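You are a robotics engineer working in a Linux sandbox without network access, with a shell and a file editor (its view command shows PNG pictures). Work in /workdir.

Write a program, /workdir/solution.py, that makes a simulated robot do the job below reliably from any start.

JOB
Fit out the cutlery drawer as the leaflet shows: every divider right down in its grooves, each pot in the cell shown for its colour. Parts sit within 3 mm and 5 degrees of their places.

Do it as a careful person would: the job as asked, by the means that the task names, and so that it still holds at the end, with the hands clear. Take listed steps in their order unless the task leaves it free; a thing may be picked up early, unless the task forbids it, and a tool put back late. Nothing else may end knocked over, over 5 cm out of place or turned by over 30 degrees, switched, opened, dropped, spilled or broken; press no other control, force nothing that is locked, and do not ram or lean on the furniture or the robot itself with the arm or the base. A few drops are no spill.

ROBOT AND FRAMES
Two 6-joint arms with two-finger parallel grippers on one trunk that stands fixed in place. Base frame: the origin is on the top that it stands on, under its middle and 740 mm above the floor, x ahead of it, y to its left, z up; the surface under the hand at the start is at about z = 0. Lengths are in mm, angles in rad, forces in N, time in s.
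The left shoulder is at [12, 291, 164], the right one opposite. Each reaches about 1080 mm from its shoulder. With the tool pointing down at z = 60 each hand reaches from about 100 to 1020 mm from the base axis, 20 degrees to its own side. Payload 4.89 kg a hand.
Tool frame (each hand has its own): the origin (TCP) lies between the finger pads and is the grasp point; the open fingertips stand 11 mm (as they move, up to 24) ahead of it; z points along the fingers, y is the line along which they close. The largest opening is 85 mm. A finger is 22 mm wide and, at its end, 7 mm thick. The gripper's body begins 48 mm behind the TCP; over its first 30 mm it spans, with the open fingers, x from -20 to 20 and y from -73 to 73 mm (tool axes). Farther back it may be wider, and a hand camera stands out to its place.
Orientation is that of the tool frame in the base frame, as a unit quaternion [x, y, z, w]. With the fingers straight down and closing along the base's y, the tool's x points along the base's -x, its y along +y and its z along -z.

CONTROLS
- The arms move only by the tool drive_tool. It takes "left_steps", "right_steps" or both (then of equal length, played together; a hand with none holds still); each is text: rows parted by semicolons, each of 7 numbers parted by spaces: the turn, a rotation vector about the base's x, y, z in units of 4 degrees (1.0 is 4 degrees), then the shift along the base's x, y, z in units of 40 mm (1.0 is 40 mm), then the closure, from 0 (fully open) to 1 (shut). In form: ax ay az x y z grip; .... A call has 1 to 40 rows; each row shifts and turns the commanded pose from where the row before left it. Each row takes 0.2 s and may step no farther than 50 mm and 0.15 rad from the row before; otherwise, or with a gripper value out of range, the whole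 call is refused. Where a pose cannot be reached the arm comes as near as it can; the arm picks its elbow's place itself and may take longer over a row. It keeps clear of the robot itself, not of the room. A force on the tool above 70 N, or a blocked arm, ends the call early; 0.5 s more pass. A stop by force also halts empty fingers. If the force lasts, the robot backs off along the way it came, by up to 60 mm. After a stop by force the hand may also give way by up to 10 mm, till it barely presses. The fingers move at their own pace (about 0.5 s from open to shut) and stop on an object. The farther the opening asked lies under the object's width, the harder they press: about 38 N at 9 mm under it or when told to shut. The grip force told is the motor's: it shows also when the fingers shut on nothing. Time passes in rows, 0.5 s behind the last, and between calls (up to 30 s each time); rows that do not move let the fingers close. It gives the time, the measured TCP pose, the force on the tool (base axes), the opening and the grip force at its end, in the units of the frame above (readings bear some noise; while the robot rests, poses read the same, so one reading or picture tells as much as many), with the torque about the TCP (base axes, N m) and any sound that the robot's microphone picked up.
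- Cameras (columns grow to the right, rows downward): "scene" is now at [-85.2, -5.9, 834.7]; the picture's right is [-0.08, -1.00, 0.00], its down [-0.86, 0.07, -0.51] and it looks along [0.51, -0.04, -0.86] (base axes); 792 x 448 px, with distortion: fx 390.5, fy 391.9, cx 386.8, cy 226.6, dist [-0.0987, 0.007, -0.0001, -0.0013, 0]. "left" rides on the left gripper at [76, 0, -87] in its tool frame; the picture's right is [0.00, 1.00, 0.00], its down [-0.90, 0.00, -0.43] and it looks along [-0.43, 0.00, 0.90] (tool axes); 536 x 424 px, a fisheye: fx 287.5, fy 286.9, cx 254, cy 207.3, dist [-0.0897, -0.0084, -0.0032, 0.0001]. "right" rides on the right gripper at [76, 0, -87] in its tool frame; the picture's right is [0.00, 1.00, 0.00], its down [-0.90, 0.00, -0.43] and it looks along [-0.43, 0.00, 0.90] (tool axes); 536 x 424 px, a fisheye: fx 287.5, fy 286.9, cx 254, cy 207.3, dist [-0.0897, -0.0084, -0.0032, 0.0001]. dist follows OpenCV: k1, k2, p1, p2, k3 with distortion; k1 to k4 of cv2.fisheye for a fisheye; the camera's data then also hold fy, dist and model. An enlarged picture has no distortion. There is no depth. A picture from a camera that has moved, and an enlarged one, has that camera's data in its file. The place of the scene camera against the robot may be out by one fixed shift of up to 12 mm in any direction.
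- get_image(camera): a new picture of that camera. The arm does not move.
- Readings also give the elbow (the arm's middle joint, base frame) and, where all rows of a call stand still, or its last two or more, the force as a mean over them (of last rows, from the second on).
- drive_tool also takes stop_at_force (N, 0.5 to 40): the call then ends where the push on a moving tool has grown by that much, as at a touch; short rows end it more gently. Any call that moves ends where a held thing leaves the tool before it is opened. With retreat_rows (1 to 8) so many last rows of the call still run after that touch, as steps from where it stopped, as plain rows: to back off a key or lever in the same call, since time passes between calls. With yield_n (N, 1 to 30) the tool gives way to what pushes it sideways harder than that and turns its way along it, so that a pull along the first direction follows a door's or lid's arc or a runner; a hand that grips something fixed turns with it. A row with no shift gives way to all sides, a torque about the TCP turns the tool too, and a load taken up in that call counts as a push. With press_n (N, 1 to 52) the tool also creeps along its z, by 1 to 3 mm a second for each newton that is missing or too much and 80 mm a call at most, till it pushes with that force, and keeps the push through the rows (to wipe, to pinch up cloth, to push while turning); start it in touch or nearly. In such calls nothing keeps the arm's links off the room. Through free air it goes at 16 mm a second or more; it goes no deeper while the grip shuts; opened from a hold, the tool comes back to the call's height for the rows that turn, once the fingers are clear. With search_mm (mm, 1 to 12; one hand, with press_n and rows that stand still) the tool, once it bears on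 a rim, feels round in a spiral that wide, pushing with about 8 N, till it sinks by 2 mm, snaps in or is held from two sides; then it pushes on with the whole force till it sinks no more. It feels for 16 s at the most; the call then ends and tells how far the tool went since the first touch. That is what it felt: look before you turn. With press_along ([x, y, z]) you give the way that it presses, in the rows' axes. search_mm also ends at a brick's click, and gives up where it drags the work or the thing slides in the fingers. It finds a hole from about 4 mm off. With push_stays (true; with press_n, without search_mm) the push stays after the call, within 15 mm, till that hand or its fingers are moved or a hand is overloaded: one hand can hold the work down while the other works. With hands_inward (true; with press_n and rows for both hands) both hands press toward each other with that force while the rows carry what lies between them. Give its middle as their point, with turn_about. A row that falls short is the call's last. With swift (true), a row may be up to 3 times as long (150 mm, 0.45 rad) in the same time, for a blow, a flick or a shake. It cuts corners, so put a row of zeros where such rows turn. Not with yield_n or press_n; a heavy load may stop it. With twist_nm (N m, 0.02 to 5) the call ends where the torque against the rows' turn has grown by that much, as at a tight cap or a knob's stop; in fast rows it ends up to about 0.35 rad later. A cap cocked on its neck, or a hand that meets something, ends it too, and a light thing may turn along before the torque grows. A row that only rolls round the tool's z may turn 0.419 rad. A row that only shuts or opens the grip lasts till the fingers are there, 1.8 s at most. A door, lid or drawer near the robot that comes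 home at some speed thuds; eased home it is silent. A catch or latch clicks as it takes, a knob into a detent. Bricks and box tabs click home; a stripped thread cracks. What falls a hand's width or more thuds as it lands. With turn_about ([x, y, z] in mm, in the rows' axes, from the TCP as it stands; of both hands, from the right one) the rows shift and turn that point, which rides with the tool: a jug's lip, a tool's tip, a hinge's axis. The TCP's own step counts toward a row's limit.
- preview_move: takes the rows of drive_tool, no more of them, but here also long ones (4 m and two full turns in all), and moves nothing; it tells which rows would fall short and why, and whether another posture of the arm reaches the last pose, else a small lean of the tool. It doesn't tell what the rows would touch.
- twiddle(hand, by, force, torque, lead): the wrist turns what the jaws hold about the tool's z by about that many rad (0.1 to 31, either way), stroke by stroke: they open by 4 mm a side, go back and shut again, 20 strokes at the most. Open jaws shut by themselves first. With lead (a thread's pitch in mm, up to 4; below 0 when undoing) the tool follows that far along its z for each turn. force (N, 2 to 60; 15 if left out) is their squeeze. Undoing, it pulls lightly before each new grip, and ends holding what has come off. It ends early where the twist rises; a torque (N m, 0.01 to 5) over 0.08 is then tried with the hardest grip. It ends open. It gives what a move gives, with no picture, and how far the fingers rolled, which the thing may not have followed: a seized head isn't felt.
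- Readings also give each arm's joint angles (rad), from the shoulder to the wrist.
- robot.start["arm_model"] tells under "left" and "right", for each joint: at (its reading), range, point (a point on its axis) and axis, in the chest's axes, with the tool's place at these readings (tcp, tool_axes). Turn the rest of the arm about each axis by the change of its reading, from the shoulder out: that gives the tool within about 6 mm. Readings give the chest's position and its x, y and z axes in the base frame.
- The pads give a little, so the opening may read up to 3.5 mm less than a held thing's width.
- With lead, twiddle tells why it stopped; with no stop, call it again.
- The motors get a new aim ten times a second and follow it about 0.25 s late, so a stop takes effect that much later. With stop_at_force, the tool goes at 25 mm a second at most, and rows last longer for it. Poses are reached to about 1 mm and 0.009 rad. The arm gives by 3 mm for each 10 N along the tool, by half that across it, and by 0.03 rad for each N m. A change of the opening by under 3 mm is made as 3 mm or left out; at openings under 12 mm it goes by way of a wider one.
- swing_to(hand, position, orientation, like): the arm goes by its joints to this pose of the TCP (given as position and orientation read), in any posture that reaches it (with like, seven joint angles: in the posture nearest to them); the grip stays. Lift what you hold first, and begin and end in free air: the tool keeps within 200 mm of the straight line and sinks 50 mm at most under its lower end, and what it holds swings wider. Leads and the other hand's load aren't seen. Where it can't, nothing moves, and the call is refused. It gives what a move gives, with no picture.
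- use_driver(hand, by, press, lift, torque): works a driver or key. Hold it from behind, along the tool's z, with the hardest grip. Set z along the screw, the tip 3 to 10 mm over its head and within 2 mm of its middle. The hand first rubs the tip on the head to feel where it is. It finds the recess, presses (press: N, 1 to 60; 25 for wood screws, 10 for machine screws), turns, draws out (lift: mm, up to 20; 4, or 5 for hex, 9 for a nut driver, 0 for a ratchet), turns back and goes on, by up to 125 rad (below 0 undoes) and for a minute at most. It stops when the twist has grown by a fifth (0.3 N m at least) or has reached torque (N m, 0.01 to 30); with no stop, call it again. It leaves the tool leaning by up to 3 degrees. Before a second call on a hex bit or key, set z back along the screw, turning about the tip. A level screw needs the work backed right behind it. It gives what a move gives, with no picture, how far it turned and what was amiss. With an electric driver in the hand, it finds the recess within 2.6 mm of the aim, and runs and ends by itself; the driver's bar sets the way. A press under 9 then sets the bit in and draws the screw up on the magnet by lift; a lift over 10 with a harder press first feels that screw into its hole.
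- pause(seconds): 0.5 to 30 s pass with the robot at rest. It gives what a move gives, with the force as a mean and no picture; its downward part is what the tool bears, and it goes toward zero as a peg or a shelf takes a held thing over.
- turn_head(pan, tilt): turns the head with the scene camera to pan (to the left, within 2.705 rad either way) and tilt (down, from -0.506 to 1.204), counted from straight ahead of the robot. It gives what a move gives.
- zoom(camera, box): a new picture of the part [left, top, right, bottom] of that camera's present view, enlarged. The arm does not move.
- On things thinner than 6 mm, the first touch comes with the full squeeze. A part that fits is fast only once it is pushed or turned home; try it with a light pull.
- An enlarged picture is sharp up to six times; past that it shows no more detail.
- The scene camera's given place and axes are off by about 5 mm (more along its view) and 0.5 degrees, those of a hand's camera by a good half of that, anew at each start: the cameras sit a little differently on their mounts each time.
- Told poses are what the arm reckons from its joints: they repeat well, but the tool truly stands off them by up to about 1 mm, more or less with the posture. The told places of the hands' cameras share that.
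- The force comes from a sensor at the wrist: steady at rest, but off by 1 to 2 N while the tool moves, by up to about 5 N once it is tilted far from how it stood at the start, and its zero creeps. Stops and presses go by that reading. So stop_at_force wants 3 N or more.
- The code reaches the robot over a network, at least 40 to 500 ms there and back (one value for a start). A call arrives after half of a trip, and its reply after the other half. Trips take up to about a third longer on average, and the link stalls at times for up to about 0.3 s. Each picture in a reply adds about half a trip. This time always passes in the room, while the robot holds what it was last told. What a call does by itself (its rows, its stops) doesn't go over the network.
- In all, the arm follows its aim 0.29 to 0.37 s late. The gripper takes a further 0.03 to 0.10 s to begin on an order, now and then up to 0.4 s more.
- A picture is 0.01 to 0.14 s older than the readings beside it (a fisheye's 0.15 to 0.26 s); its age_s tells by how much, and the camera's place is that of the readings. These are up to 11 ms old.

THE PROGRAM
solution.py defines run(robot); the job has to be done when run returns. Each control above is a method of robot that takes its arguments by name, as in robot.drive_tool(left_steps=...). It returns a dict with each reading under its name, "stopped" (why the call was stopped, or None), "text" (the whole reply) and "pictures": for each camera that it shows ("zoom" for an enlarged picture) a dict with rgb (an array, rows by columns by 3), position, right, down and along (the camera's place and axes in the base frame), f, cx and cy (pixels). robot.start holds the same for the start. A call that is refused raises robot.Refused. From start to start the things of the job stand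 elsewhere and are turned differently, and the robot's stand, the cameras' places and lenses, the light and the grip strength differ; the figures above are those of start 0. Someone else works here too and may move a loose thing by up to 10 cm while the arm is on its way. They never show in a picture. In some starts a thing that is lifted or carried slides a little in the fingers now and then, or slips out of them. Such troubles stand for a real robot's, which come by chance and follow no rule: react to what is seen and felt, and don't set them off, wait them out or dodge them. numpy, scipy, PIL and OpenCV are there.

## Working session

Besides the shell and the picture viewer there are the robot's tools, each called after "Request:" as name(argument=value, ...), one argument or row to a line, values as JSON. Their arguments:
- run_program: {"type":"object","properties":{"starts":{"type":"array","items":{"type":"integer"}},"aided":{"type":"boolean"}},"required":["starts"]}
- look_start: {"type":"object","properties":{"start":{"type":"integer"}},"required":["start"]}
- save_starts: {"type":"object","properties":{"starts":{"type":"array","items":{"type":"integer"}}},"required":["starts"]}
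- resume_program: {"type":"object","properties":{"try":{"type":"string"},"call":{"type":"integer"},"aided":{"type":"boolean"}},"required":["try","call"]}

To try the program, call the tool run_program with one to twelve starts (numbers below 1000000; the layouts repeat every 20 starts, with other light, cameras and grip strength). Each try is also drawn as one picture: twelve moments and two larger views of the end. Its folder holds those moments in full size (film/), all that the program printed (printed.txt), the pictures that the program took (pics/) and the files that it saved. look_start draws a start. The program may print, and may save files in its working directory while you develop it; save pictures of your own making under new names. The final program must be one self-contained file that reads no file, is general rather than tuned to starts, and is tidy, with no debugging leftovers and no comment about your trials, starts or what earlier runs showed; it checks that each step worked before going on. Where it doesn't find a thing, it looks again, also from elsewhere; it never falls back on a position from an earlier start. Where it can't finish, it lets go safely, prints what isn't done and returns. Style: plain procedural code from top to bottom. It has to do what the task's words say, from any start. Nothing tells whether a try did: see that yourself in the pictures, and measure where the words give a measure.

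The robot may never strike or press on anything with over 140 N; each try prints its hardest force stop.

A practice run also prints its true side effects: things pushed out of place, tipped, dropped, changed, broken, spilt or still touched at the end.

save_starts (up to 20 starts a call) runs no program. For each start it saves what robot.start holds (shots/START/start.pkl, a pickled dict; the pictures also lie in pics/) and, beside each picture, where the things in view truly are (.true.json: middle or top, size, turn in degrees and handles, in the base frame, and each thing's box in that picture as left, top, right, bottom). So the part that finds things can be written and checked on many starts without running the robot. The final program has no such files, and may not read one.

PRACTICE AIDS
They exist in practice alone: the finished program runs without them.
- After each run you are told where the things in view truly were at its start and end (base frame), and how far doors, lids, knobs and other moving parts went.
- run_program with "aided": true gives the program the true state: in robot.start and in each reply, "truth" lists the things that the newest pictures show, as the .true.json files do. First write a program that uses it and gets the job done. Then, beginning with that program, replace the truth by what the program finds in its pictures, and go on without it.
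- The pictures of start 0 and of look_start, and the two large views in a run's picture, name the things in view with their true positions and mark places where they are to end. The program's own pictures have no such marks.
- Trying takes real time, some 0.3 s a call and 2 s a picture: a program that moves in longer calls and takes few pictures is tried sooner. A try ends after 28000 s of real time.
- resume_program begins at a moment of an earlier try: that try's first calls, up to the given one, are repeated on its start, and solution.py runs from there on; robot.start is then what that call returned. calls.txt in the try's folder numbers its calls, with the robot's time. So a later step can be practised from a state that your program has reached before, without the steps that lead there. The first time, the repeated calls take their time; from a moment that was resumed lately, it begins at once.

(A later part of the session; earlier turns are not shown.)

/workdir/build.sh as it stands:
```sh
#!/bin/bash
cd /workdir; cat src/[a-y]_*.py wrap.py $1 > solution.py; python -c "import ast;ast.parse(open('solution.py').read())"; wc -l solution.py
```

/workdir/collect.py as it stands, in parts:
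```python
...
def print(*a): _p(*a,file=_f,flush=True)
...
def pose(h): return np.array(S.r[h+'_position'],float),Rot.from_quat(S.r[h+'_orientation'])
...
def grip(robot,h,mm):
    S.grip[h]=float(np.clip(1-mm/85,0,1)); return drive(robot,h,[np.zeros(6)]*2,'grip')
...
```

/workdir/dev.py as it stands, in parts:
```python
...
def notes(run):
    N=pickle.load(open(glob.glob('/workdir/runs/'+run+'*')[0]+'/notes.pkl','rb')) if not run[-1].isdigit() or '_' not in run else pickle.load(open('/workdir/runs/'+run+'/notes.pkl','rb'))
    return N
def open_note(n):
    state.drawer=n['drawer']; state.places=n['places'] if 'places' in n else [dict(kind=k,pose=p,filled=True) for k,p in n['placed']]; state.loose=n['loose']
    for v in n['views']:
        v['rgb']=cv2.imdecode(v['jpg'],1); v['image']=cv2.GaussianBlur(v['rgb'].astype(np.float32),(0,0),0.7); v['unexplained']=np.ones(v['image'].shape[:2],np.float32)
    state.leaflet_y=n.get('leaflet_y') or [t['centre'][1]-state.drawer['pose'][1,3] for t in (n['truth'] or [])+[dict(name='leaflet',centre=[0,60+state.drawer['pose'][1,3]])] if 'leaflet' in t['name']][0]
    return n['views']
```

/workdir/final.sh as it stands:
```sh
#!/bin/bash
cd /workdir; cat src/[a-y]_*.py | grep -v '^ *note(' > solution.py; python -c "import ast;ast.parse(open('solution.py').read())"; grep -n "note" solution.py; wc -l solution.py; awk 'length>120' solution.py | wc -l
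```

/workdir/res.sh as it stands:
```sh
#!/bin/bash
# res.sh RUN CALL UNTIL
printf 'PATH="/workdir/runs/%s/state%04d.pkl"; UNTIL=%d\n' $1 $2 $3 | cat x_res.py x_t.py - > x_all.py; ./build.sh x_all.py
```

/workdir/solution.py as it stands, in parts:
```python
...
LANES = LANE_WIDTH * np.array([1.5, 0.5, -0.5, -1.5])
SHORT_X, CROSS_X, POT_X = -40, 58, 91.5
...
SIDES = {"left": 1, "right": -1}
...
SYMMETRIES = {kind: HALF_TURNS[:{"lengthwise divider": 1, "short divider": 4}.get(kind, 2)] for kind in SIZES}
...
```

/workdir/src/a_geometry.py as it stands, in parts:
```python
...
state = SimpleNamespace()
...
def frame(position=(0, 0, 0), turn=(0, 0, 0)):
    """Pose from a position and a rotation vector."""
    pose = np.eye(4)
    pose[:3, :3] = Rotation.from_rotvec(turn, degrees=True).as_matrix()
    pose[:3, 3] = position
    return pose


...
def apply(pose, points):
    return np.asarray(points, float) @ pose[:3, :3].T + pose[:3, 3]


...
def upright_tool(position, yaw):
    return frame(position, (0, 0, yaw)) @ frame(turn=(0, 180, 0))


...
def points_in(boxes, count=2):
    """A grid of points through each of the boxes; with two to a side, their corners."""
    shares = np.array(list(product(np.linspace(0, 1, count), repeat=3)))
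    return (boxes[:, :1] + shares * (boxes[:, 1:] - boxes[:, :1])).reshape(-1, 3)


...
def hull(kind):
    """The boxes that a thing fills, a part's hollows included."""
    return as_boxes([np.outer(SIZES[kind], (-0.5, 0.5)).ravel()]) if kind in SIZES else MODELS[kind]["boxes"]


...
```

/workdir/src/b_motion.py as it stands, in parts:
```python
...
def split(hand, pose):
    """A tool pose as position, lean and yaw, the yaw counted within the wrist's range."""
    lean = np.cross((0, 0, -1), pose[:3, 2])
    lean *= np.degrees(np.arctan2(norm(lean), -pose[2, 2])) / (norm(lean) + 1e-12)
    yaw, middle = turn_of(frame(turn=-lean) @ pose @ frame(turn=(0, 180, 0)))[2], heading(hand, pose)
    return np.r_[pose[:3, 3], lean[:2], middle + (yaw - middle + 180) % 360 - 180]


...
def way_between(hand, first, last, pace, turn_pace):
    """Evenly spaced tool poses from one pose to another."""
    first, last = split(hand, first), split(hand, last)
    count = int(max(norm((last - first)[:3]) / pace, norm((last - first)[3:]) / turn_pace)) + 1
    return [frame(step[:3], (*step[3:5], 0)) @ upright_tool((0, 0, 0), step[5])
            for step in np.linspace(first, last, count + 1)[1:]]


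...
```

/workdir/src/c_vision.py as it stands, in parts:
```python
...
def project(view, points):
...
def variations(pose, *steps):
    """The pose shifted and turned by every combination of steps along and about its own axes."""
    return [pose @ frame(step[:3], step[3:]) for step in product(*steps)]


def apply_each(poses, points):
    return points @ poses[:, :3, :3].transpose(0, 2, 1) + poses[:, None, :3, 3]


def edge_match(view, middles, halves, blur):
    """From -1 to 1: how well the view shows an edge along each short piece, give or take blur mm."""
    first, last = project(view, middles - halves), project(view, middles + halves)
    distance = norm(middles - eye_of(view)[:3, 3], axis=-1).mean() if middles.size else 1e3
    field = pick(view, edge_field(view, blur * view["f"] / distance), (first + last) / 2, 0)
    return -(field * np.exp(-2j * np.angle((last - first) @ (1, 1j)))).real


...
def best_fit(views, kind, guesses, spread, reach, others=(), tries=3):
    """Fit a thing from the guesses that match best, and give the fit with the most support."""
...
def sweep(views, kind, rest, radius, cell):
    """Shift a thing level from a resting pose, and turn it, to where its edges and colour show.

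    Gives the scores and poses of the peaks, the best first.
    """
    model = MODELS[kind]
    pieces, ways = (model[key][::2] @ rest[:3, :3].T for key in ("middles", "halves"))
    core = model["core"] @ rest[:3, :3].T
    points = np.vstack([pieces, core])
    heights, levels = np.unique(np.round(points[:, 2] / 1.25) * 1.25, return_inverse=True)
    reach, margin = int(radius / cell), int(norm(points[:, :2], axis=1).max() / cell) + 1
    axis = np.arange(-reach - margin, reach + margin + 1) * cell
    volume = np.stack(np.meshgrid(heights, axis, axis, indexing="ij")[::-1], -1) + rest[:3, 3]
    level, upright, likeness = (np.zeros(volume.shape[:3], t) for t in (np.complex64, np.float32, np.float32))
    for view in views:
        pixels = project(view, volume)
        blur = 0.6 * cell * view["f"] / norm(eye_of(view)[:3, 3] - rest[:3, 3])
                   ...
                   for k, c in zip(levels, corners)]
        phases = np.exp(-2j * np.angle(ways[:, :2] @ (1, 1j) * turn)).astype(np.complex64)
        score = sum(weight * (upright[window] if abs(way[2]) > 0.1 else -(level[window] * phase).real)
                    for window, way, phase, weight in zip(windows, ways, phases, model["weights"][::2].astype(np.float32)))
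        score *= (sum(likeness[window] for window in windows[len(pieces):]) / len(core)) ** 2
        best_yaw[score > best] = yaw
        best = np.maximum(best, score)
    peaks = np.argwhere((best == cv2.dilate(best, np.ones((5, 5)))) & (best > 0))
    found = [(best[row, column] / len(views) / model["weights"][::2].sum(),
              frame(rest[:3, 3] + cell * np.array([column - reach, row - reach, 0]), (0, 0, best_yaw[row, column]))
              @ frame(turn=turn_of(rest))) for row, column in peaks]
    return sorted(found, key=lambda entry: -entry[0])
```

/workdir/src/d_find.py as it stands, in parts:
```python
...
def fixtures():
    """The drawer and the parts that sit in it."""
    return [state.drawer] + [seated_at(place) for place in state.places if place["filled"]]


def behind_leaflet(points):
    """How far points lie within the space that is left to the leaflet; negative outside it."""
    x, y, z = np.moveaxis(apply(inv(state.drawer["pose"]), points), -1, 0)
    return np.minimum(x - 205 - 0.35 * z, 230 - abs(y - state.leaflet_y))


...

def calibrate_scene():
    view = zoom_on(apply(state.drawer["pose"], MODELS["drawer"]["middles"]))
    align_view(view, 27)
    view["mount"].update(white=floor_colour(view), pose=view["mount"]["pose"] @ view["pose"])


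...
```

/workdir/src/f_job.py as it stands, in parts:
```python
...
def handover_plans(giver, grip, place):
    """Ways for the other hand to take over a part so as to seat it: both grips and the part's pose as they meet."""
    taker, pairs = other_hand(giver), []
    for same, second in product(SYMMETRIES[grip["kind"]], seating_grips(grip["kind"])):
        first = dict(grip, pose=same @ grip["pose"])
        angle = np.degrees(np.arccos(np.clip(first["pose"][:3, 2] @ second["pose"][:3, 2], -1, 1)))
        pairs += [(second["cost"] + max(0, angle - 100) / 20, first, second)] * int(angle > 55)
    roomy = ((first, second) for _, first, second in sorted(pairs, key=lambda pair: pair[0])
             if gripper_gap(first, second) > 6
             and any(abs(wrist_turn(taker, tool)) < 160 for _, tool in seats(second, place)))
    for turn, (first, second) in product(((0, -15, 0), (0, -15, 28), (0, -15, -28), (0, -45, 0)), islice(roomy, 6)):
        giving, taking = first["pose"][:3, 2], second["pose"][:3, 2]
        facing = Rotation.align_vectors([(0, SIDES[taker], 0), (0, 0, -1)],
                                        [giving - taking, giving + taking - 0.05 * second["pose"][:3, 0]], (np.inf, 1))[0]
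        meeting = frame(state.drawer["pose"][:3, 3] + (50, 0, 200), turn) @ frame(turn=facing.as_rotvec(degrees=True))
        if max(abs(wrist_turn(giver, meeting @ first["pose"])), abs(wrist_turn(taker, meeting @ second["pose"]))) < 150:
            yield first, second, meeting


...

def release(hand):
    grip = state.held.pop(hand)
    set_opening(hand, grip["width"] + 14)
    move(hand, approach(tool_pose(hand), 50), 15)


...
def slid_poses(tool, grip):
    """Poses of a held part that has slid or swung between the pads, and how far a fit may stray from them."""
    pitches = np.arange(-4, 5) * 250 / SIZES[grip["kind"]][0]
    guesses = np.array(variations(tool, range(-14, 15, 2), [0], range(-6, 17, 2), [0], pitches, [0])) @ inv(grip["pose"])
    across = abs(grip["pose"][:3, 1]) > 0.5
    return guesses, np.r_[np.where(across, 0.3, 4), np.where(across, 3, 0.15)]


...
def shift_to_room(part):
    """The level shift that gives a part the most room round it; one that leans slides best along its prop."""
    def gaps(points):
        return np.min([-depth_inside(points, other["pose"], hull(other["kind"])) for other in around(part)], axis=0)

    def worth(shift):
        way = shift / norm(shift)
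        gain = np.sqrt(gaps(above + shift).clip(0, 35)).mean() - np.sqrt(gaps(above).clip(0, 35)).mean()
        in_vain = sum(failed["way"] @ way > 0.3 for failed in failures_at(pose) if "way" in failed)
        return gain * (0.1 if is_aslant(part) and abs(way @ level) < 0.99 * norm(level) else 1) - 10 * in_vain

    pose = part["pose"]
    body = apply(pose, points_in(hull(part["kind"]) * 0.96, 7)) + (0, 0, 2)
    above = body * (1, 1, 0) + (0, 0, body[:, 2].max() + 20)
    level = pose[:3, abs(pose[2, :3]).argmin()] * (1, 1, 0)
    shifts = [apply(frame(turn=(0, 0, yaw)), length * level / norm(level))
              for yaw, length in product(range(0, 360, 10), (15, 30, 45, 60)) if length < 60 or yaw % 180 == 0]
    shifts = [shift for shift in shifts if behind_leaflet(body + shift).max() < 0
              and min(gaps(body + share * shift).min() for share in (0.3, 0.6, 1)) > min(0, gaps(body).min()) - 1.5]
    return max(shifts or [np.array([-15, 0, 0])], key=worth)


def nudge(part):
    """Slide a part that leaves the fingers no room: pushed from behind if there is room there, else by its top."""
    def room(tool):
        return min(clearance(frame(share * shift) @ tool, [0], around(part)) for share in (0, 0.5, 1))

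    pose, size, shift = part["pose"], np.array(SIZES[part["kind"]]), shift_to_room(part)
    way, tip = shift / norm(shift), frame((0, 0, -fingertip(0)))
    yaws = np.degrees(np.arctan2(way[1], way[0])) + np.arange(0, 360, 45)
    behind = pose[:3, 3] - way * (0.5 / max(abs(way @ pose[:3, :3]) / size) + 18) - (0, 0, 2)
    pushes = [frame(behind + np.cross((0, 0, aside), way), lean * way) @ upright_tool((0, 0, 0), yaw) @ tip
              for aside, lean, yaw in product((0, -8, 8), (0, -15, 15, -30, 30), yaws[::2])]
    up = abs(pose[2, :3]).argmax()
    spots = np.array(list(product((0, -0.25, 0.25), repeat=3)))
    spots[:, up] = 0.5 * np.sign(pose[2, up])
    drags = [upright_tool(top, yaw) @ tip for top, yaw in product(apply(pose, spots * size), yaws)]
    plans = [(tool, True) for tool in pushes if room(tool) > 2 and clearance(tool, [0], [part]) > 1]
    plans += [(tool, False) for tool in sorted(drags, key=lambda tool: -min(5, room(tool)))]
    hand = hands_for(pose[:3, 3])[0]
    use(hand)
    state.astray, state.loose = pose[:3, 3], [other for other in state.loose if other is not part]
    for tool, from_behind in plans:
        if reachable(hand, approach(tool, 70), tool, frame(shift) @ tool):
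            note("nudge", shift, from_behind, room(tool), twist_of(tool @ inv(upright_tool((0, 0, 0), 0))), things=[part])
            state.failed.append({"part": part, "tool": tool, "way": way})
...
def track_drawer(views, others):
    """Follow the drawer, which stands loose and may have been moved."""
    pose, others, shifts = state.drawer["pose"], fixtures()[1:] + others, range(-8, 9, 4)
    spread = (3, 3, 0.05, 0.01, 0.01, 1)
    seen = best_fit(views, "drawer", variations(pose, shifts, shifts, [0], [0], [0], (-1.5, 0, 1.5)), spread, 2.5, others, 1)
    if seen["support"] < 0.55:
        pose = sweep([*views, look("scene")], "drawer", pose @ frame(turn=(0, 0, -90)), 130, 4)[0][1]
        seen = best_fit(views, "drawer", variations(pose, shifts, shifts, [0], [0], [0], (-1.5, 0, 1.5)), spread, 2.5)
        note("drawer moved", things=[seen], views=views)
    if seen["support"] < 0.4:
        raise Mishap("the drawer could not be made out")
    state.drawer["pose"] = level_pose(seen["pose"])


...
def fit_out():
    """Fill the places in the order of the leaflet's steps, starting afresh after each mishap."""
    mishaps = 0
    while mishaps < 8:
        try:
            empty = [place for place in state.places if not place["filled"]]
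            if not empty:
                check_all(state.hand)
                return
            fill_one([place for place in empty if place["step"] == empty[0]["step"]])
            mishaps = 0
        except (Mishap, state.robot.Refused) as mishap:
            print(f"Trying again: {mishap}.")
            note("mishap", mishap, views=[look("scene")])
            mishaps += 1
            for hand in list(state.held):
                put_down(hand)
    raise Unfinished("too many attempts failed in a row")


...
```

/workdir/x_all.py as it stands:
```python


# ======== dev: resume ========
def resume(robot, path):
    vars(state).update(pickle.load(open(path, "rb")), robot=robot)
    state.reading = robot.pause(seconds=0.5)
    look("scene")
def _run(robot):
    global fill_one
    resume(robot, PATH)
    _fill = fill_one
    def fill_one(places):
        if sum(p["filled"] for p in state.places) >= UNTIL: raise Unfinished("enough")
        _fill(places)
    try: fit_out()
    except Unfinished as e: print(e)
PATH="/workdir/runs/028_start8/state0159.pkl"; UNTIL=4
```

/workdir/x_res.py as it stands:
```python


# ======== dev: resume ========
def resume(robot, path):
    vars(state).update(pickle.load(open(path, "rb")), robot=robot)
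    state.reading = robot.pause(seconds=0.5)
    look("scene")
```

```bash
cd /workdir && python - <<'EOF'
s=open('src/f_job.py').read()
s=s.replace('''    behind = pose[:3, 3] - way * (0.5 / max(abs(way @ pose[:3, :3]) / size) + 18) - (0, 0, 2)
''','''    body = apply(pose, points_in(hull(part["kind"]), 25))
    track = body[abs(np.cross(way, body - pose[:3, 3])[:, 2]) < 10]
    behind = track[track @ way < min(track @ way) + 8].mean(0) - 20 * way - (0, 0, 2)
''')
s=s.replace('''    spots = np.array(list(product((0, -0.25, 0.25), repeat=3)))
    spots[:, up] = 0.5 * np.sign(pose[2, up])
    drags = [upright_tool(top, yaw) @ tip for top, yaw in product(apply(pose, spots * size), yaws)]
''','''    spots = np.array(list(product((0, -1, 1), repeat=3))) * np.maximum(size / 4, 9)
    spots[:, up] = size[up] / 2 * np.sign(pose[2, up])
    drags = [upright_tool(top, yaw) @ tip for top, yaw in product(apply(pose, spots), yaws)]
''')
s=s.replace('''    shifts = [shift for shift in shifts if behind_leaflet(body + shift).max() < 0
''','''    nearest = min(200, body[:, 0].min())  # closer to the trunk, the arms have too little room
    shifts = [shift for shift in shifts if behind_leaflet(body + shift).max() < 0 and min(body[:, 0]) + shift[0] > nearest - 1
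''')
open('src/f_job.py','w').write(s)
EOF
cat x_t.py; ./res.sh 036_start11 154 3
```

```text
def _run(robot):
    global fill_one
    resume(robot, PATH)
    _fill = fill_one
    def fill_one(places):
        if sum(p["filled"] for p in state.places) >= UNTIL: raise Unfinished("enough")
        _fill(places)
    try: fit_out()
    except Unfinished as e: print(e)
1605 solution.py
```

Request:
resume_program(
  try="036_start11",
  call=154,
  aided=true,
)

```text
start 11: the program ran to its end; ended at 1107 s after 261 calls; force stops 0; side effects: none; picture: runs/037_start11/film.png
truly, at the start (base frame, mm): lengthwise divider middle [370.0, 305.0, 37.0], turned -90.0 degrees; lengthwise divider middle [370.0, 350.0, 37.0], turned -90.0 degrees; lengthwise divider middle [370.0, 395.0, 37.0], turned -90.0 degrees; cross divider middle [370.0, 440.0, 37.0], turned 0.0 degrees; short divider middle [260.0, -165.0, 37.0], turned -90.0 degrees; short divider middle [305.0, -165.0, 37.0], turned -90.0 degrees; short divider middle [350.0, -165.0, 37.0], turned -90.0 degrees; green pot middle [410.0, -165.0, 39.0], turned -90.0 degrees; white pot middle [496.0, -205.0, 39.0], turned -144.0 degrees; green pot middle [517.0, -305.0, 39.0], turned -21.0 degrees; white pot middle [410.0, -345.0, 34.0], turned 109.0 degrees; cutlery drawer leaflet middle [675.0, 134.0, 133.0], turned -86.0 degrees; orange t-shirt middle [672.0, -334.0, 44.0], its own corners (two of the hem, then the upper outer ends) [[680.0, -427.0, 3.0], [654.0, -323.0, 2.0], [801.0, -414.0, 12.0], [613.0, -402.0, 1.0]], the middle of its top edge [704.0, -223.0, 5.0], 12% lying open; drawer box middle [366.0, 85.0, 52.0], turned -90.0 degrees; drawer parts board middle [370.0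, 85.0, 13.0], turned -90.0 degrees
truly, at the end (base frame, mm): lengthwise divider middle [375.0, 7.0, 45.0], turned -90.0 degrees; lengthwise divider middle [375.0, 85.0, 45.0], turned -90.0 degrees; lengthwise divider middle [376.0, 162.0, 45.0], turned -90.0 degrees; cross divider middle [370.0, 440.0, 37.0], turned 0.0 degrees; short divider middle [260.0, -165.0, 37.0], turned -90.0 degrees; short divider middle [305.0, -165.0, 37.0], turned -90.0 degrees; short divider middle [350.0, -165.0, 37.0], turned -90.0 degrees; green pot middle [410.0, -165.0, 39.0], turned -90.0 degrees; white pot middle [496.0, -205.0, 39.0], turned -144.0 degrees; green pot middle [517.0, -305.0, 39.0], turned -21.0 degrees; white pot middle [410.0, -345.0, 34.0], turned 109.0 degrees; drawer box middle [366.0, 85.0, 52.0], turned -90.0 degrees; drawer parts board middle [370.0, 85.0, 13.0], turned -90.0 degrees; cutlery drawer leaflet middle [675.0, 134.0, 133.0], turned -86.0 degrees
Trying again: a lengthwise divider left the fingers no room.
Trying again: a lengthwise divider left the fingers no room.
Trying again: a lengthwise divider left the fingers no room.
Trying again: a lengthwise divider left the fingers no room.
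Trying again: a lengthwise divider left the fingers no room.
Trying again: a lengthwise divider left the fingers no room.
Trying again: a lengthwise divider left the fingers no room.
enough
end t=1106 calls 261 cpu 389 placed 3
```

```bash
cd /workdir; grep -A1 "nudge\| grip " runs/037_start11/log.txt | cut -c1-170 | grep -v '^--'; grep "!" runs/037_start11/log.txt | cut -c1-200; ./res.sh 036_start13 155 3
```

```text
[1] nudge t=375 call 17 cpu 52: [-23.01  19.24   0.  ] False 1.7449789667436448 [307.7  259.97  87.35   0.     0.   -84.9 ]
      length [369.4 256.8  37.3] yaw 0.1 tilt 12.6 support 0.77 merit 0.77 err [ 0.4 -0.2  0.3] true yaw -90.0 tilt 12
[4] nudge t=461 call 39 cpu 99: [14.1  -5.12  0.  ] True 11.428883509824734 [311.85 287.43  57.91  -9.17  13.08  69.63]
      length [367.  262.6  37.1] yaw 0.1 tilt 0.1 support 0.78 merit 0.78 err [ 0.  -0.4  0.1] true yaw -90.0 tilt 0
[7] nudge t=545 call 61 cpu 144: [22.16 39.17  0.  ] False 9.207181884179562 [369.84 270.42  85.39   0.     0.    60.5 ]
      length [369.9 261.4  36.8] yaw 0.5 tilt 0.1 support 0.78 merit 0.78 err [ 0.9  0.4 -0.2] true yaw -90.0 tilt 0
[10] nudge t=634 call 97 cpu 190: [60.   0.2  0. ] False 9.385291240979427 [381.81 275.32  53.14   0.     0.    90.19]
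      length [381.8 277.3  24.9] yaw 0.2 tilt 66.9 support 0.73 merit 0.73 err [ 0.8  0.3 -1.1] true yaw -90.0 tilt 68
[13] nudge t=724 call 127 cpu 242: [45.   -0.44  0.  ] True 3.0950228788311733 [264.39 282.42  46.95   0.     0.    89.44]
      length [407.8 273.   25.1] yaw -0.6 tilt 72.8 support 0.71 merit 0.71 err [-0.2  0.   0.1] true yaw -91.0 tilt 71
[16] nudge t=810 call 148 cpu 288: [ 8.25 44.24  0.  ] False 12.159984653338825 [408.2  283.49  56.91   0.     0.    79.44]
      length [408.1 272.9  25. ] yaw -0.6 tilt 73.8 support 0.74 merit 0.74 err [ 0.1 -0.1 -0. ] true yaw -91.0 tilt 71
[19] nudge t=896 call 170 cpu 336: [ 5.12 29.56  0.  ] False 18.879929820782202 [406.21 294.58  54.51   0.     0.    80.17]
      length [406.6 294.5  25.9] yaw -9.8 tilt 90.7 support 0.72 merit 0.69 err [ 0.6  0.5 -0.1] true yaw 170.0 tilt 90
[22] grip t=984 call 212 cpu 384: 11.0 left 50.000000000000036 60.000000000000036 [ 45.8  -20.91  -0.   -90.    -0.     0.  ]
      length [406.5 299.2  26. ] yaw -14.5 tilt 89.9 support 0.71 merit 0.64 err [ 0.5  0.2 -0. ] true yaw 165.0 tilt 90
1605 solution.py
```

Request:
resume_program(
  try="036_start13",
  call=155,
  aided=true,
)

```text
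start 13: the program ran to its end; ended at 1452 s after 308 calls; force stops 0; side effects: none; picture: runs/038_start13/film.png
truly, at the start (base frame, mm): lengthwise divider middle [370.0, 305.0, 37.0], turned -90.0 degrees; lengthwise divider middle [370.0, 350.0, 37.0], turned -90.0 degrees; lengthwise divider middle [370.0, 395.0, 37.0], turned -90.0 degrees; cross divider middle [370.0, 440.0, 37.0], turned 0.0 degrees; short divider middle [260.0, -165.0, 37.0], turned -90.0 degrees; short divider middle [305.0, -165.0, 37.0], turned -90.0 degrees; short divider middle [350.0, -165.0, 37.0], turned -90.0 degrees; green pot middle [410.0, -165.0, 39.0], turned -90.0 degrees; white pot middle [495.0, -165.0, 39.0], turned -90.0 degrees; green pot middle [514.0, -361.0, 27.0], turned -23.0 degrees; white pot middle [391.0, -343.0, 27.0], turned -177.0 degrees; cutlery drawer leaflet middle [664.0, 57.0, 133.0], turned -95.0 degrees; drawer box middle [366.0, 85.0, 52.0], turned -90.0 degrees; orange t-shirt middle [672.0, -334.0, 44.0], its own corners (two of the hem, then the upper outer ends) [[680.0, -427.0, 3.0], [654.0, -323.0, 2.0], [801.0, -414.0, 12.0], [613.0, -402.0, 1.0]], the middle of its top edge [704.0, -223.0, 5.0], 12% lying open; drawer parts board middle [370.0, 85.0, 13.0], turned -90.0 degrees
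truly, at the end (base frame, mm): lengthwise divider middle [375.0, 7.0, 45.0], turned -90.0 degrees; lengthwise divider middle [375.0, 85.0, 45.0], turned -90.0 degrees; lengthwise divider middle [374.0, 412.0, 35.0], turned -90.0 degrees; cross divider middle [370.0, 442.0, 37.0], turned 0.0 degrees; short divider middle [260.0, -165.0, 37.0], turned -90.0 degrees; short divider middle [305.0, -165.0, 37.0], turned -90.0 degrees; short divider middle [350.0, -165.0, 37.0], turned -90.0 degrees; green pot middle [410.0, -165.0, 39.0], turned -90.0 degrees; white pot middle [495.0, -165.0, 39.0], turned -90.0 degrees; green pot middle [514.0, -361.0, 27.0], turned -23.0 degrees; white pot middle [391.0, -343.0, 27.0], turned -177.0 degrees; drawer box middle [366.0, 85.0, 52.0], turned -90.0 degrees; drawer parts board middle [370.0, 85.0, 13.0], turned -90.0 degrees; cutlery drawer leaflet middle [664.0, 57.0, 133.0], turned -95.0 degrees
Trying again: a lengthwise divider left the fingers no room.
Trying again: a lengthwise divider left the fingers no room.
Trying again: a lengthwise divider left the fingers no room.
Trying again: a lengthwise divider left the fingers no room.
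Trying again: a lengthwise divider left the fingers no room.
Trying again: a lengthwise divider left the fingers no room.
Trying again: a lengthwise divider left the fingers no room.
Trying again: a lengthwise divider left the fingers no room.
too many attempts failed in a row
end t=1452 calls 308 cpu 611 placed 2
```

```bash
cd /workdir; grep -A1 "nudge\| grip " runs/038_start13/log.txt | cut -c1-170 | grep -v '^--'; grep "!" runs/038_start13/log.txt | cut -c1-200; awk '{print $4}' runs/038_start13/calls.txt | uniq -c | awk '$1>8' | tr '\n' ' '
```

```text
[1] nudge t=393 call 16 cpu 48: [-22.55 -38.94   0.  ] False 9.499364168123686 [ 364.57  410.55   63.17    0.     -0.   -120.08]
      length [364.6 412.2  34.8] yaw -0.1 tilt 70.2 support 0.72 merit 0.68 err [-0.4  0.2 -0.2] true yaw -90.0 tilt 71
[5] nudge t=550 call 51 cpu 139: [ 34.44 -28.96   0.  ] False 8.162747804531032 [364.31 410.52  63.09   0.     0.   -40.06]
      length [364.3 412.2  34.8] yaw -0.1 tilt 70.4 support 0.71 merit 0.68 err [ 0.3  0.2 -0.2] true yaw -90.0 tilt 71
[9] nudge t=712 call 86 cpu 235: [-22.57 -38.93   0.  ] False 9.644591434296785 [ 367.    410.48   63.06   -0.     -0.   -120.11]
      length [367.  412.2  34.7] yaw -0.1 tilt 70.4 support 0.71 merit 0.71 err [ 0.   0.2 -0.3] true yaw -90.0 tilt 71
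[13] nudge t=872 call 121 cpu 327: [ 34.44 -28.97   0.  ] False 8.162778041169474 [366.5  410.52  63.04   0.     0.   -40.07]
      length [366.5 412.2  34.7] yaw -0.1 tilt 70.2 support 0.70 merit 0.68 err [ 0.5  0.2 -0.3] true yaw -90.0 tilt 71
[16] nudge t=965 call 143 cpu 375: [-22.53 -38.96   0.  ] False 9.737555137927984 [ 368.37  410.39   63.86   -0.     -0.   -120.04]
      length [368.4 412.2  35.6] yaw -0.0 tilt 68.9 support 0.66 merit 0.62 err [-0.6  0.2  0.6] true yaw -90.0 tilt 71
[20] nudge t=1123 call 211 cpu 466: [60.   -0.03  0.  ] False 10.813715539161535 [368.57 410.45  63.54   0.     0.    -0.03]
      length [368.6 412.2  35.2] yaw -0.0 tilt 70.0 support 0.70 merit 0.69 err [-0.4  0.2  0.2] true yaw -90.0 tilt 71
[23] nudge t=1226 call 266 cpu 514: [60.   -0.05  0.  ] False 10.695923630310972 [371.4  410.58  63.54   0.     0.    -0.04]
      length [371.4 412.4  35.3] yaw -0.0 tilt 68.9 support 0.66 merit 0.65 err [-0.6  0.4  0.3] true yaw -90.0 tilt 71
[27] nudge t=1401 call 301 cpu 611: [-22.55 -38.94   0.  ] False 9.589131312499546 [ 374.22  410.53   63.14   -0.     -0.   -120.07]
      length [374.2 412.2  34.8] yaw -0.1 tilt 70.4 support 0.71 merit 0.66 err [ 0.2  0.2 -0.2] true yaw -90.0 tilt 71
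      9 drive_tool      13 drive_tool      34 preview_move      34 preview_move 
```

```bash
cd /workdir && python - <<'EOF'
s=open('src/f_job.py').read()
a=s.index('    pushes = [frame(behind'); b=s.index('    up = abs(pose[2, :3]).argmax()')
s=s[:a]+'''    left = np.cross((0, 0, 1), way)
    pushes = [frame(behind + aside * left, lean * way + rake * left) @ upright_tool((0, 0, 0), yaw) @ tip
              for aside, lean, rake, yaw in product((0, -8, 8), (0, -15, 15, -30, 30), (0, 25), yaws[::2])]
'''+s[b:]
s=s.replace("product(range(0, 360, 10), (15, 30, 45, 60)) if length < 60","product(range(0, 360, 10), (15, 30, 45, 70, 100)) if length < 60")
open('src/f_job.py','w').write(s)
EOF
cat > t28.py <<'EOF'
from dev import *
for run,idx in (('038_start13',(1,20)),('037_start11',(1,4,7,10,13,16,19))):
  N=notes(run)
  for i in idx:
    n=N[i]; open_note(n); part=n['things'][0]; state.failed=[]; state.held={}
    state.loose.append(part)
    print(run,i,shift_to_room(part),len(state.loose))
EOF
python t28.py
```

```text
038_start13 1 [100.    -0.13   0.  ] 2
038_start13 20 [100.    -0.05   0.  ] 2
037_start11 1 [70.    0.12  0.  ] 2
037_start11 4 [34.45 28.96  0.  ] 2
037_start11 7 [34.22 29.23  0.  ] 2
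037_start11 10 [70.    0.24  0.  ] 2
037_start11 13 [45.   -0.44  0.  ] 2
037_start11 16 [45.   -0.44  0.  ] 2
037_start11 19 [ 5.12 29.56  0.  ] 2
```

```bash
cd /workdir && ./res.sh 036_start13 155 4
```

```text
1606 solution.py
```

Request:
resume_program(
  try="036_start13",
  call=155,
  aided=true,
)

```text
start 13: the program ran to its end; ended at 1716 s after 377 calls; force stops 0; side effects: none; picture: runs/039_start13/film.png
truly, at the start (base frame, mm): lengthwise divider middle [370.0, 305.0, 37.0], turned -90.0 degrees; lengthwise divider middle [370.0, 350.0, 37.0], turned -90.0 degrees; lengthwise divider middle [370.0, 395.0, 37.0], turned -90.0 degrees; cross divider middle [370.0, 440.0, 37.0], turned 0.0 degrees; short divider middle [260.0, -165.0, 37.0], turned -90.0 degrees; short divider middle [305.0, -165.0, 37.0], turned -90.0 degrees; short divider middle [350.0, -165.0, 37.0], turned -90.0 degrees; green pot middle [410.0, -165.0, 39.0], turned -90.0 degrees; white pot middle [495.0, -165.0, 39.0], turned -90.0 degrees; green pot middle [514.0, -361.0, 27.0], turned -23.0 degrees; white pot middle [391.0, -343.0, 27.0], turned -177.0 degrees; cutlery drawer leaflet middle [664.0, 57.0, 133.0], turned -95.0 degrees; drawer box middle [366.0, 85.0, 52.0], turned -90.0 degrees; orange t-shirt middle [672.0, -334.0, 44.0], its own corners (two of the hem, then the upper outer ends) [[680.0, -427.0, 3.0], [654.0, -323.0, 2.0], [801.0, -414.0, 12.0], [613.0, -402.0, 1.0]], the middle of its top edge [704.0, -223.0, 5.0], 12% lying open; drawer parts board middle [370.0, 85.0, 13.0], turned -90.0 degrees
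truly, at the end (base frame, mm): lengthwise divider middle [375.0, 8.0, 45.0], turned -90.0 degrees; lengthwise divider middle [375.0, 85.0, 45.0], turned -90.0 degrees; lengthwise divider middle [375.0, 163.0, 45.0], turned -90.0 degrees; cross divider middle [433.0, 85.0, 45.0], turned -90.0 degrees; short divider middle [260.0, -165.0, 37.0], turned -90.0 degrees; short divider middle [305.0, -165.0, 37.0], turned -90.0 degrees; short divider middle [350.0, -165.0, 37.0], turned -90.0 degrees; green pot middle [410.0, -165.0, 39.0], turned -90.0 degrees; white pot middle [495.0, -165.0, 39.0], turned -90.0 degrees; green pot middle [514.0, -361.0, 27.0], turned -23.0 degrees; white pot middle [391.0, -343.0, 27.0], turned -177.0 degrees; drawer box middle [366.0, 85.0, 52.0], turned -90.0 degrees; drawer parts board middle [370.0, 85.0, 13.0], turned -90.0 degrees; cutlery drawer leaflet middle [664.0, 57.0, 133.0], turned -95.0 degrees
Trying again: a lengthwise divider left the fingers no room.
Trying again: a lengthwise divider left the fingers no room.
Trying again: a lengthwise divider left the fingers no room.
Trying again: a lengthwise divider left the fingers no room.
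Trying again: a lengthwise divider left the fingers no room.
Trying again: a lengthwise divider left the fingers no room.
enough
end t=1715 calls 377 cpu 722 placed 4
```

```bash
cd /workdir; grep -A1 "nudge\| grip " runs/039_start13/log.txt | cut -c1-170 | grep -v '^--'; grep "!" runs/039_start13/log.txt | cut -c1-200; mkdir -p bak5 && cp src/* bak5/; ./final.sh; awk 'length>120 {print FILENAME": "FNR": "$0}' src/*.py | grep -v "note("
```

```text
[1] nudge t=394 call 25 cpu 51: [100.    -0.15   0.  ] True 4.311971524738082 [230.91 406.51  52.91  15.02  24.99  -0.08]
      length [364.5 412.2  34.7] yaw -0.1 tilt 70.1 support 0.72 merit 0.67 err [-0.5  0.2 -0.3] true yaw -90.0 tilt 71
[4] nudge t=491 call 56 cpu 103: [100.   -0.1   0. ] True 4.8732108135915935 [252.38 406.54  53.51  15.01  24.99  -0.06]
      length [386.  412.3  35. ] yaw -0.1 tilt 69.0 support 0.67 merit 0.67 err [ 0.   0.3 -0. ] true yaw -90.0 tilt 71
[8] nudge t=658 call 91 cpu 206: [-22.53 -38.95   0.  ] False 9.495546179422263 [ 393.46  410.6    63.19   -0.     -0.   -120.05]
      length [393.5 412.3  34.9] yaw -0.0 tilt 69.9 support 0.72 merit 0.66 err [ 0.5  0.3 -0.1] true yaw -90.0 tilt 71
[12] nudge t=820 call 135 cpu 300: [100.    -0.09   0.  ] True 4.313420002581261 [259.7  406.59  52.96  15.01  24.99  -0.05]
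      length [393.3 412.4  34.6] yaw -0.1 tilt 70.0 support 0.72 merit 0.68 err [ 0.3  0.4 -0.4] true yaw -90.0 tilt 71
[21] nudge t=1326 call 247 cpu 607: [100.    -0.14   0.  ] True 5.0819487415777935 [270.24 406.48  53.72  15.02  24.99  -0.08]
      length [403.9 412.2  35.3] yaw -0.1 tilt 69.2 support 0.69 merit 0.51 err [-0.1  0.2  0.3] true yaw -90.0 tilt 71
[24] nudge t=1425 call 269 cpu 660: [-22.18 -39.15   0.  ] False 8.894732235657472 [ 413.12  409.7    55.53   -0.     -0.   -119.53]
      length [413.5 409.6  26.9] yaw 0.5 tilt 90.8 support 0.61 merit 0.61 err [-0.5 -0.4 -0.1] true yaw 180.0 tilt 90
[27] grip t=1519 call 291 cpu 714: 8.7 left 50.000000000000036 60.000000000000036 [-22.9  -20.91   0.   -90.    -0.     0.  ]
      length [404.5 387.   26.7] yaw 0.6 tilt 90.0 support 0.69 merit 0.69 err [-0.5  0.  -0.3] true yaw -179.0 tilt 90
[37] grip t=1654 call 341 cpu 719: 2.2 left 10 28 [-30.     0.   -18.98   0.     0.     0.  ]
      cross  [370.5 439.5  37. ] yaw -0.1 tilt 0.4 support 0.72 merit 0.72 err [-0.5 -1.5 -0. ] true yaw 0.0 tilt 5
1514 solution.py
16
src/b_motion.py: 101:         height = max(height, *[115 - min(corners @ pose[2, :3]) for pose in [here, *way_between(hand, here, goal, 200, 20)]])
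src/c_vision.py: 12:     return dict(picture, image=image, unexplained=np.ones(image.shape[:2], np.float32), mount=state.mounts[camera], told=told, pose=np.eye(4), hands=hands)
src/c_vision.py: 187:         cv2.polylines(view["unexplained"], list(np.round(project(view, np.stack(ends, 1))).astype(np.int32)), False, 0.1, 2)
src/c_vision.py: 234:         match += edge_match(view, apply_each(guesses, model["middles"][seen]), halves, reach / 2) @ model["weights"][seen]
src/c_vision.py: 291:                     for window, way, phase, weight in zip(windows, ways, phases, model["weights"][::2].astype(np.float32)))
src/d_find.py: 70:             free = [(drawer, drawer["pose"], (15, 15, 0.3, 0.05, 0.05, 1.5)), (mount, np.eye(4), (3, 3, 5, 0.4, 0.4, 0.4))]
src/d_find.py: 129:         if score > 0.5 and min(map(abs, pots)) > 0.3 and min(crosses) > 0.25 and min(abs(shorts / crosses - 0.45)) > 0.2:
src/d_find.py: 134:             places += [(5, "green pot" if tint > 0 else "white pot", (POT_X, y, 27), 90) for y, tint in zip(LANES, pots)]
src/e_parts2.py: 8:     found = [cv2.createLineSegmentDetector(quant=1.2).detect(image[..., colour].astype(np.uint8))[0] for colour in (0, 2)]
src/e_parts2.py: 91:             fit = best_fit(views, kind, variations(poses[index], slides, [0], [0], [0], [0], [0]), spread, 2.2, others, 1)
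src/e_parts2.py: 140:         fit["pose"] = max((fit["pose"] @ same for same in SYMMETRIES[fit["kind"]]), key=lambda pose: round(pose[2, 2], 3))
src/f_job.py: 126:                                         [giving - taking, giving + taking - 0.05 * second["pose"][:3, 0]], (np.inf, 1))[0]
src/f_job.py: 217:     guesses = np.array(variations(tool, range(-14, 15, 2), [0], range(-6, 17, 2), [0], pitches, [0])) @ inv(grip["pose"])
src/f_job.py: 273:     shifts = [shift for shift in shifts if behind_leaflet(body + shift).max() < 0 and min(body[:, 0]) + shift[0] > nearest - 1
src/f_job.py: 321:     seen = best_fit(views, "drawer", variations(pose, shifts, shifts, [0], [0], [0], (-1.5, 0, 1.5)), spread, 2.5, others, 1)
src/f_job.py: 361:         rolls = np.array(variations(seen["pose"] @ grip["pose"], [0], (-1, 0, 1), [0], range(-6, 7, 2), (-2, 0, 2), [0]))
```

```bash
cd /workdir && python - <<'EOF'
def sub(f,*pairs):
    s=open('src/'+f).read()
    for a,b in pairs:
        assert s.count(a)==1,(f,a,s.count(a))
        s=s.replace(a,b)
    open('src/'+f,'w').write(s)
sub('b_motion.py',('''        height = max(height, *[115 - min(corners @ pose[2, :3]) for pose in [here, *way_between(hand, here, goal, 200, 20)]])
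''','''        hang = max(-min(corners @ pose[2, :3]) for pose in [here, *way_between(hand, here, goal, 200, 20)])
        height = max(height, 115 + hang)
'''))
sub('c_vision.py',('''np.float32), mount=state.mounts[camera], told=told, pose=np.eye(4), hands=hands)
''','''np.float32),
                mount=state.mounts[camera], told=told, pose=np.eye(4), hands=hands)
'''),
('''        cv2.polylines(view["unexplained"], list(np.round(project(view, np.stack(ends, 1))).astype(np.int32)), False, 0.1, 2)
''','''        strokes = np.round(project(view, np.stack(ends, 1))).astype(np.int32)
        cv2.polylines(view["unexplained"], list(strokes), False, 0.1, 2)
'''),
('''        match += edge_match(view, apply_each(guesses, model["middles"][seen]), halves, reach / 2) @ model["weights"][seen]
''','''        middles = apply_each(guesses, model["middles"][seen])
        match += edge_match(view, middles, halves, reach / 2) @ model["weights"][seen]
'''),
('''zip(windows, ways, phases, model["weights"][::2].astype(np.float32)))''','''zip(windows, ways, phases, weights))'''),
('''    core = model["core"] @ rest[:3, :3].T
''','''    core, weights = model["core"] @ rest[:3, :3].T, model["weights"][::2].astype(np.float32)
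'''),
('''/ len(views) / model["weights"][::2].sum(),''','''/ len(views) / weights.sum(),'''))
sub('d_find.py',('''1.5)), (mount, np.eye(4), (3, 3, 5, 0.4, 0.4, 0.4))]
''','''1.5)),
                    (mount, np.eye(4), (3, 3, 5, 0.4, 0.4, 0.4))]
'''),
('''        if score > 0.5 and min(map(abs, pots)) > 0.3 and min(crosses) > 0.25 and min(abs(shorts / crosses - 0.45)) > 0.2:
''','''        is_whole = score > 0.5 and min(crosses) > 0.25
        if is_whole and min(map(abs, pots)) > 0.3 and min(abs(shorts / crosses - 0.45)) > 0.2:
'''),
('''(POT_X, y, 27), 90) for y, tint in zip(LANES, pots)]
''','''(POT_X, y, 27), 90)
                       for y, tint in zip(LANES, pots)]
'''),
('''def calibrate_scene():
''','''def calibrate_scene():
    """Find from a view of the drawer how the scene camera sits on its mount."""
'''))
sub('e_parts2.py',('''    found = [cv2.createLineSegmentDetector(quant=1.2).detect(image[..., colour].astype(np.uint8))[0] for colour in (0, 2)]
''','''    detector = cv2.createLineSegmentDetector(quant=1.2)
    found = [detector.detect(image[..., colour].astype(np.uint8))[0] for colour in (0, 2)]
'''),
('''            fit = best_fit(views, kind, variations(poses[index], slides, [0], [0], [0], [0], [0]), spread, 2.2, others, 1)
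''','''            guesses = variations(poses[index], slides, [0], [0], [0], [0], [0])
            fit = best_fit(views, kind, guesses, spread, 2.2, others, 1)
'''),
('''        fit["pose"] = max((fit["pose"] @ same for same in SYMMETRIES[fit["kind"]]), key=lambda pose: round(pose[2, 2], 3))
''','''        alike = [fit["pose"] @ same for same in SYMMETRIES[fit["kind"]]]
        fit["pose"] = max(alike, key=lambda pose: round(pose[2, 2], 3))
'''))
sub('f_job.py',('''        facing = Rotation.align_vectors([(0, SIDES[taker], 0), (0, 0, -1)],
                                        [giving - taking, giving + taking - 0.05 * second["pose"][:3, 0]], (np.inf, 1))[0]
''','''        across, down = giving - taking, giving + taking - 0.05 * second["pose"][:3, 0]
        facing = Rotation.align_vectors([(0, SIDES[taker], 0), (0, 0, -1)], [across, down], (np.inf, 1))[0]
'''),
('''    guesses = np.array(variations(tool, range(-14, 15, 2), [0], range(-6, 17, 2), [0], pitches, [0])) @ inv(grip["pose"])
''','''    tools = np.array(variations(tool, range(-14, 15, 2), [0], range(-6, 17, 2), [0], pitches, [0]))
'''),
('''    return guesses, np.r_[np.where(across, 0.3, 4)''','''    return tools @ inv(grip["pose"]), np.r_[np.where(across, 0.3, 4)'''),
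('''    shifts = [shift for shift in shifts if behind_leaflet(body + shift).max() < 0 and min(body[:, 0]) + shift[0] > nearest - 1
''','''    shifts = [shift for shift in shifts
              if behind_leaflet(body + shift).max() < 0 and body[:, 0].min() + shift[0] > nearest - 1
'''),
('''    spread = (3, 3, 0.05, 0.01, 0.01, 1)
    seen = best_fit(views, "drawer", variations(pose, shifts, shifts, [0], [0], [0], (-1.5, 0, 1.5)), spread, 2.5, others, 1)
''','''    steps, spread = (shifts, shifts, [0], [0], [0], (-1.5, 0, 1.5)), (3, 3, 0.05, 0.01, 0.01, 1)
    seen = best_fit(views, "drawer", variations(pose, *steps), spread, 2.5, others, 1)
'''),
('''variations(pose, shifts, shifts, [0], [0], [0], (-1.5, 0, 1.5)), spread, 2.5)''','''variations(pose, *steps), spread, 2.5)'''),
('''        rolls = np.array(variations(seen["pose"] @ grip["pose"], [0], (-1, 0, 1), [0], range(-6, 7, 2), (-2, 0, 2), [0]))
        rolled = best_fit(views, part["kind"], rolls @ inv(grip["pose"]), (2, 2, 3, 2, 2, 1), 2, fixtures())
''','''        rolls = variations(seen["pose"] @ grip["pose"], [0], (-1, 0, 1), [0], range(-6, 7, 2), (-2, 0, 2), [0])
        rolled = best_fit(views, part["kind"], np.array(rolls) @ inv(grip["pose"]), (2, 2, 3, 2, 2, 1), 2, fixtures())
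'''),
('while mishaps < 8:','while mishaps < 12:'),
('''def release(hand):
''','''def release(hand):
    """Open the fingers a little, and draw them back along themselves."""
'''))
EOF
./final.sh; python -m pyflakes solution.py 2>&1 | head; python - <<'EOF'
import ast,re
s=open('/workdir/solution.py').read(); t=ast.parse(s)
for n in t.body:
    names=[n.name] if isinstance(n,(ast.FunctionDef,ast.ClassDef)) else [x.id for a in getattr(n,'targets',[]) for x in ast.walk(a) if isinstance(x,ast.Name)]
    for m in names:
        if len(re.findall(r'\b'+m+r'\b',s))<2: print('unused',m)
print([l.strip() for l in s.split('\n') if '#' in l and not l.startswith('# ---')])
EOF
```

```text
1527 solution.py
0
python3.13: No module named pyflakes
["# The kit. The drawer's frame lies in the middle of its floor, x to the back and y to the left.", "# A part's frame lies in its middle, x along its length and z up.", 'RIBS = LANE_WIDTH * np.array([-1, 0, 1])  # the lines between the lanes', 'STATIONS = (((0, 40, 240), 100), ((20, 0, 180), 0), ((0, -40, 220), -100))  # for views of the drawer', "POT_FALL = 32  # the fingers round a pot stop on its cell's rim, so it sinks the rest of the way by itself", 'HANDOVER_COST = 4  # the best grip costs 0', 'DOUBTFUL, LIKELY, SURE, CERTAIN = 0.43, 0.5, 0.58, 0.62  # merits of a fit, which run from 0 to 1', 'state.astray = held_part(holder)["pose"][:3, 3] + back * 70 / max(70, norm(back))  # the loss is felt late', 'walls = ((abs(y) > 150) | (x > 120)) & (abs(y) < 163) & (x < 133)  # these are pale, so they count less', 'grain = 0.2 * (np.indices((500, 1000)).sum(0) % 2).astype(np.float32)  # keeps blank areas from matching', 'seen = part  # found here anew, from three sides', 'nearest = min(200, body[:, 0].min())  # closer to the trunk, the arms have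 too little room']
```

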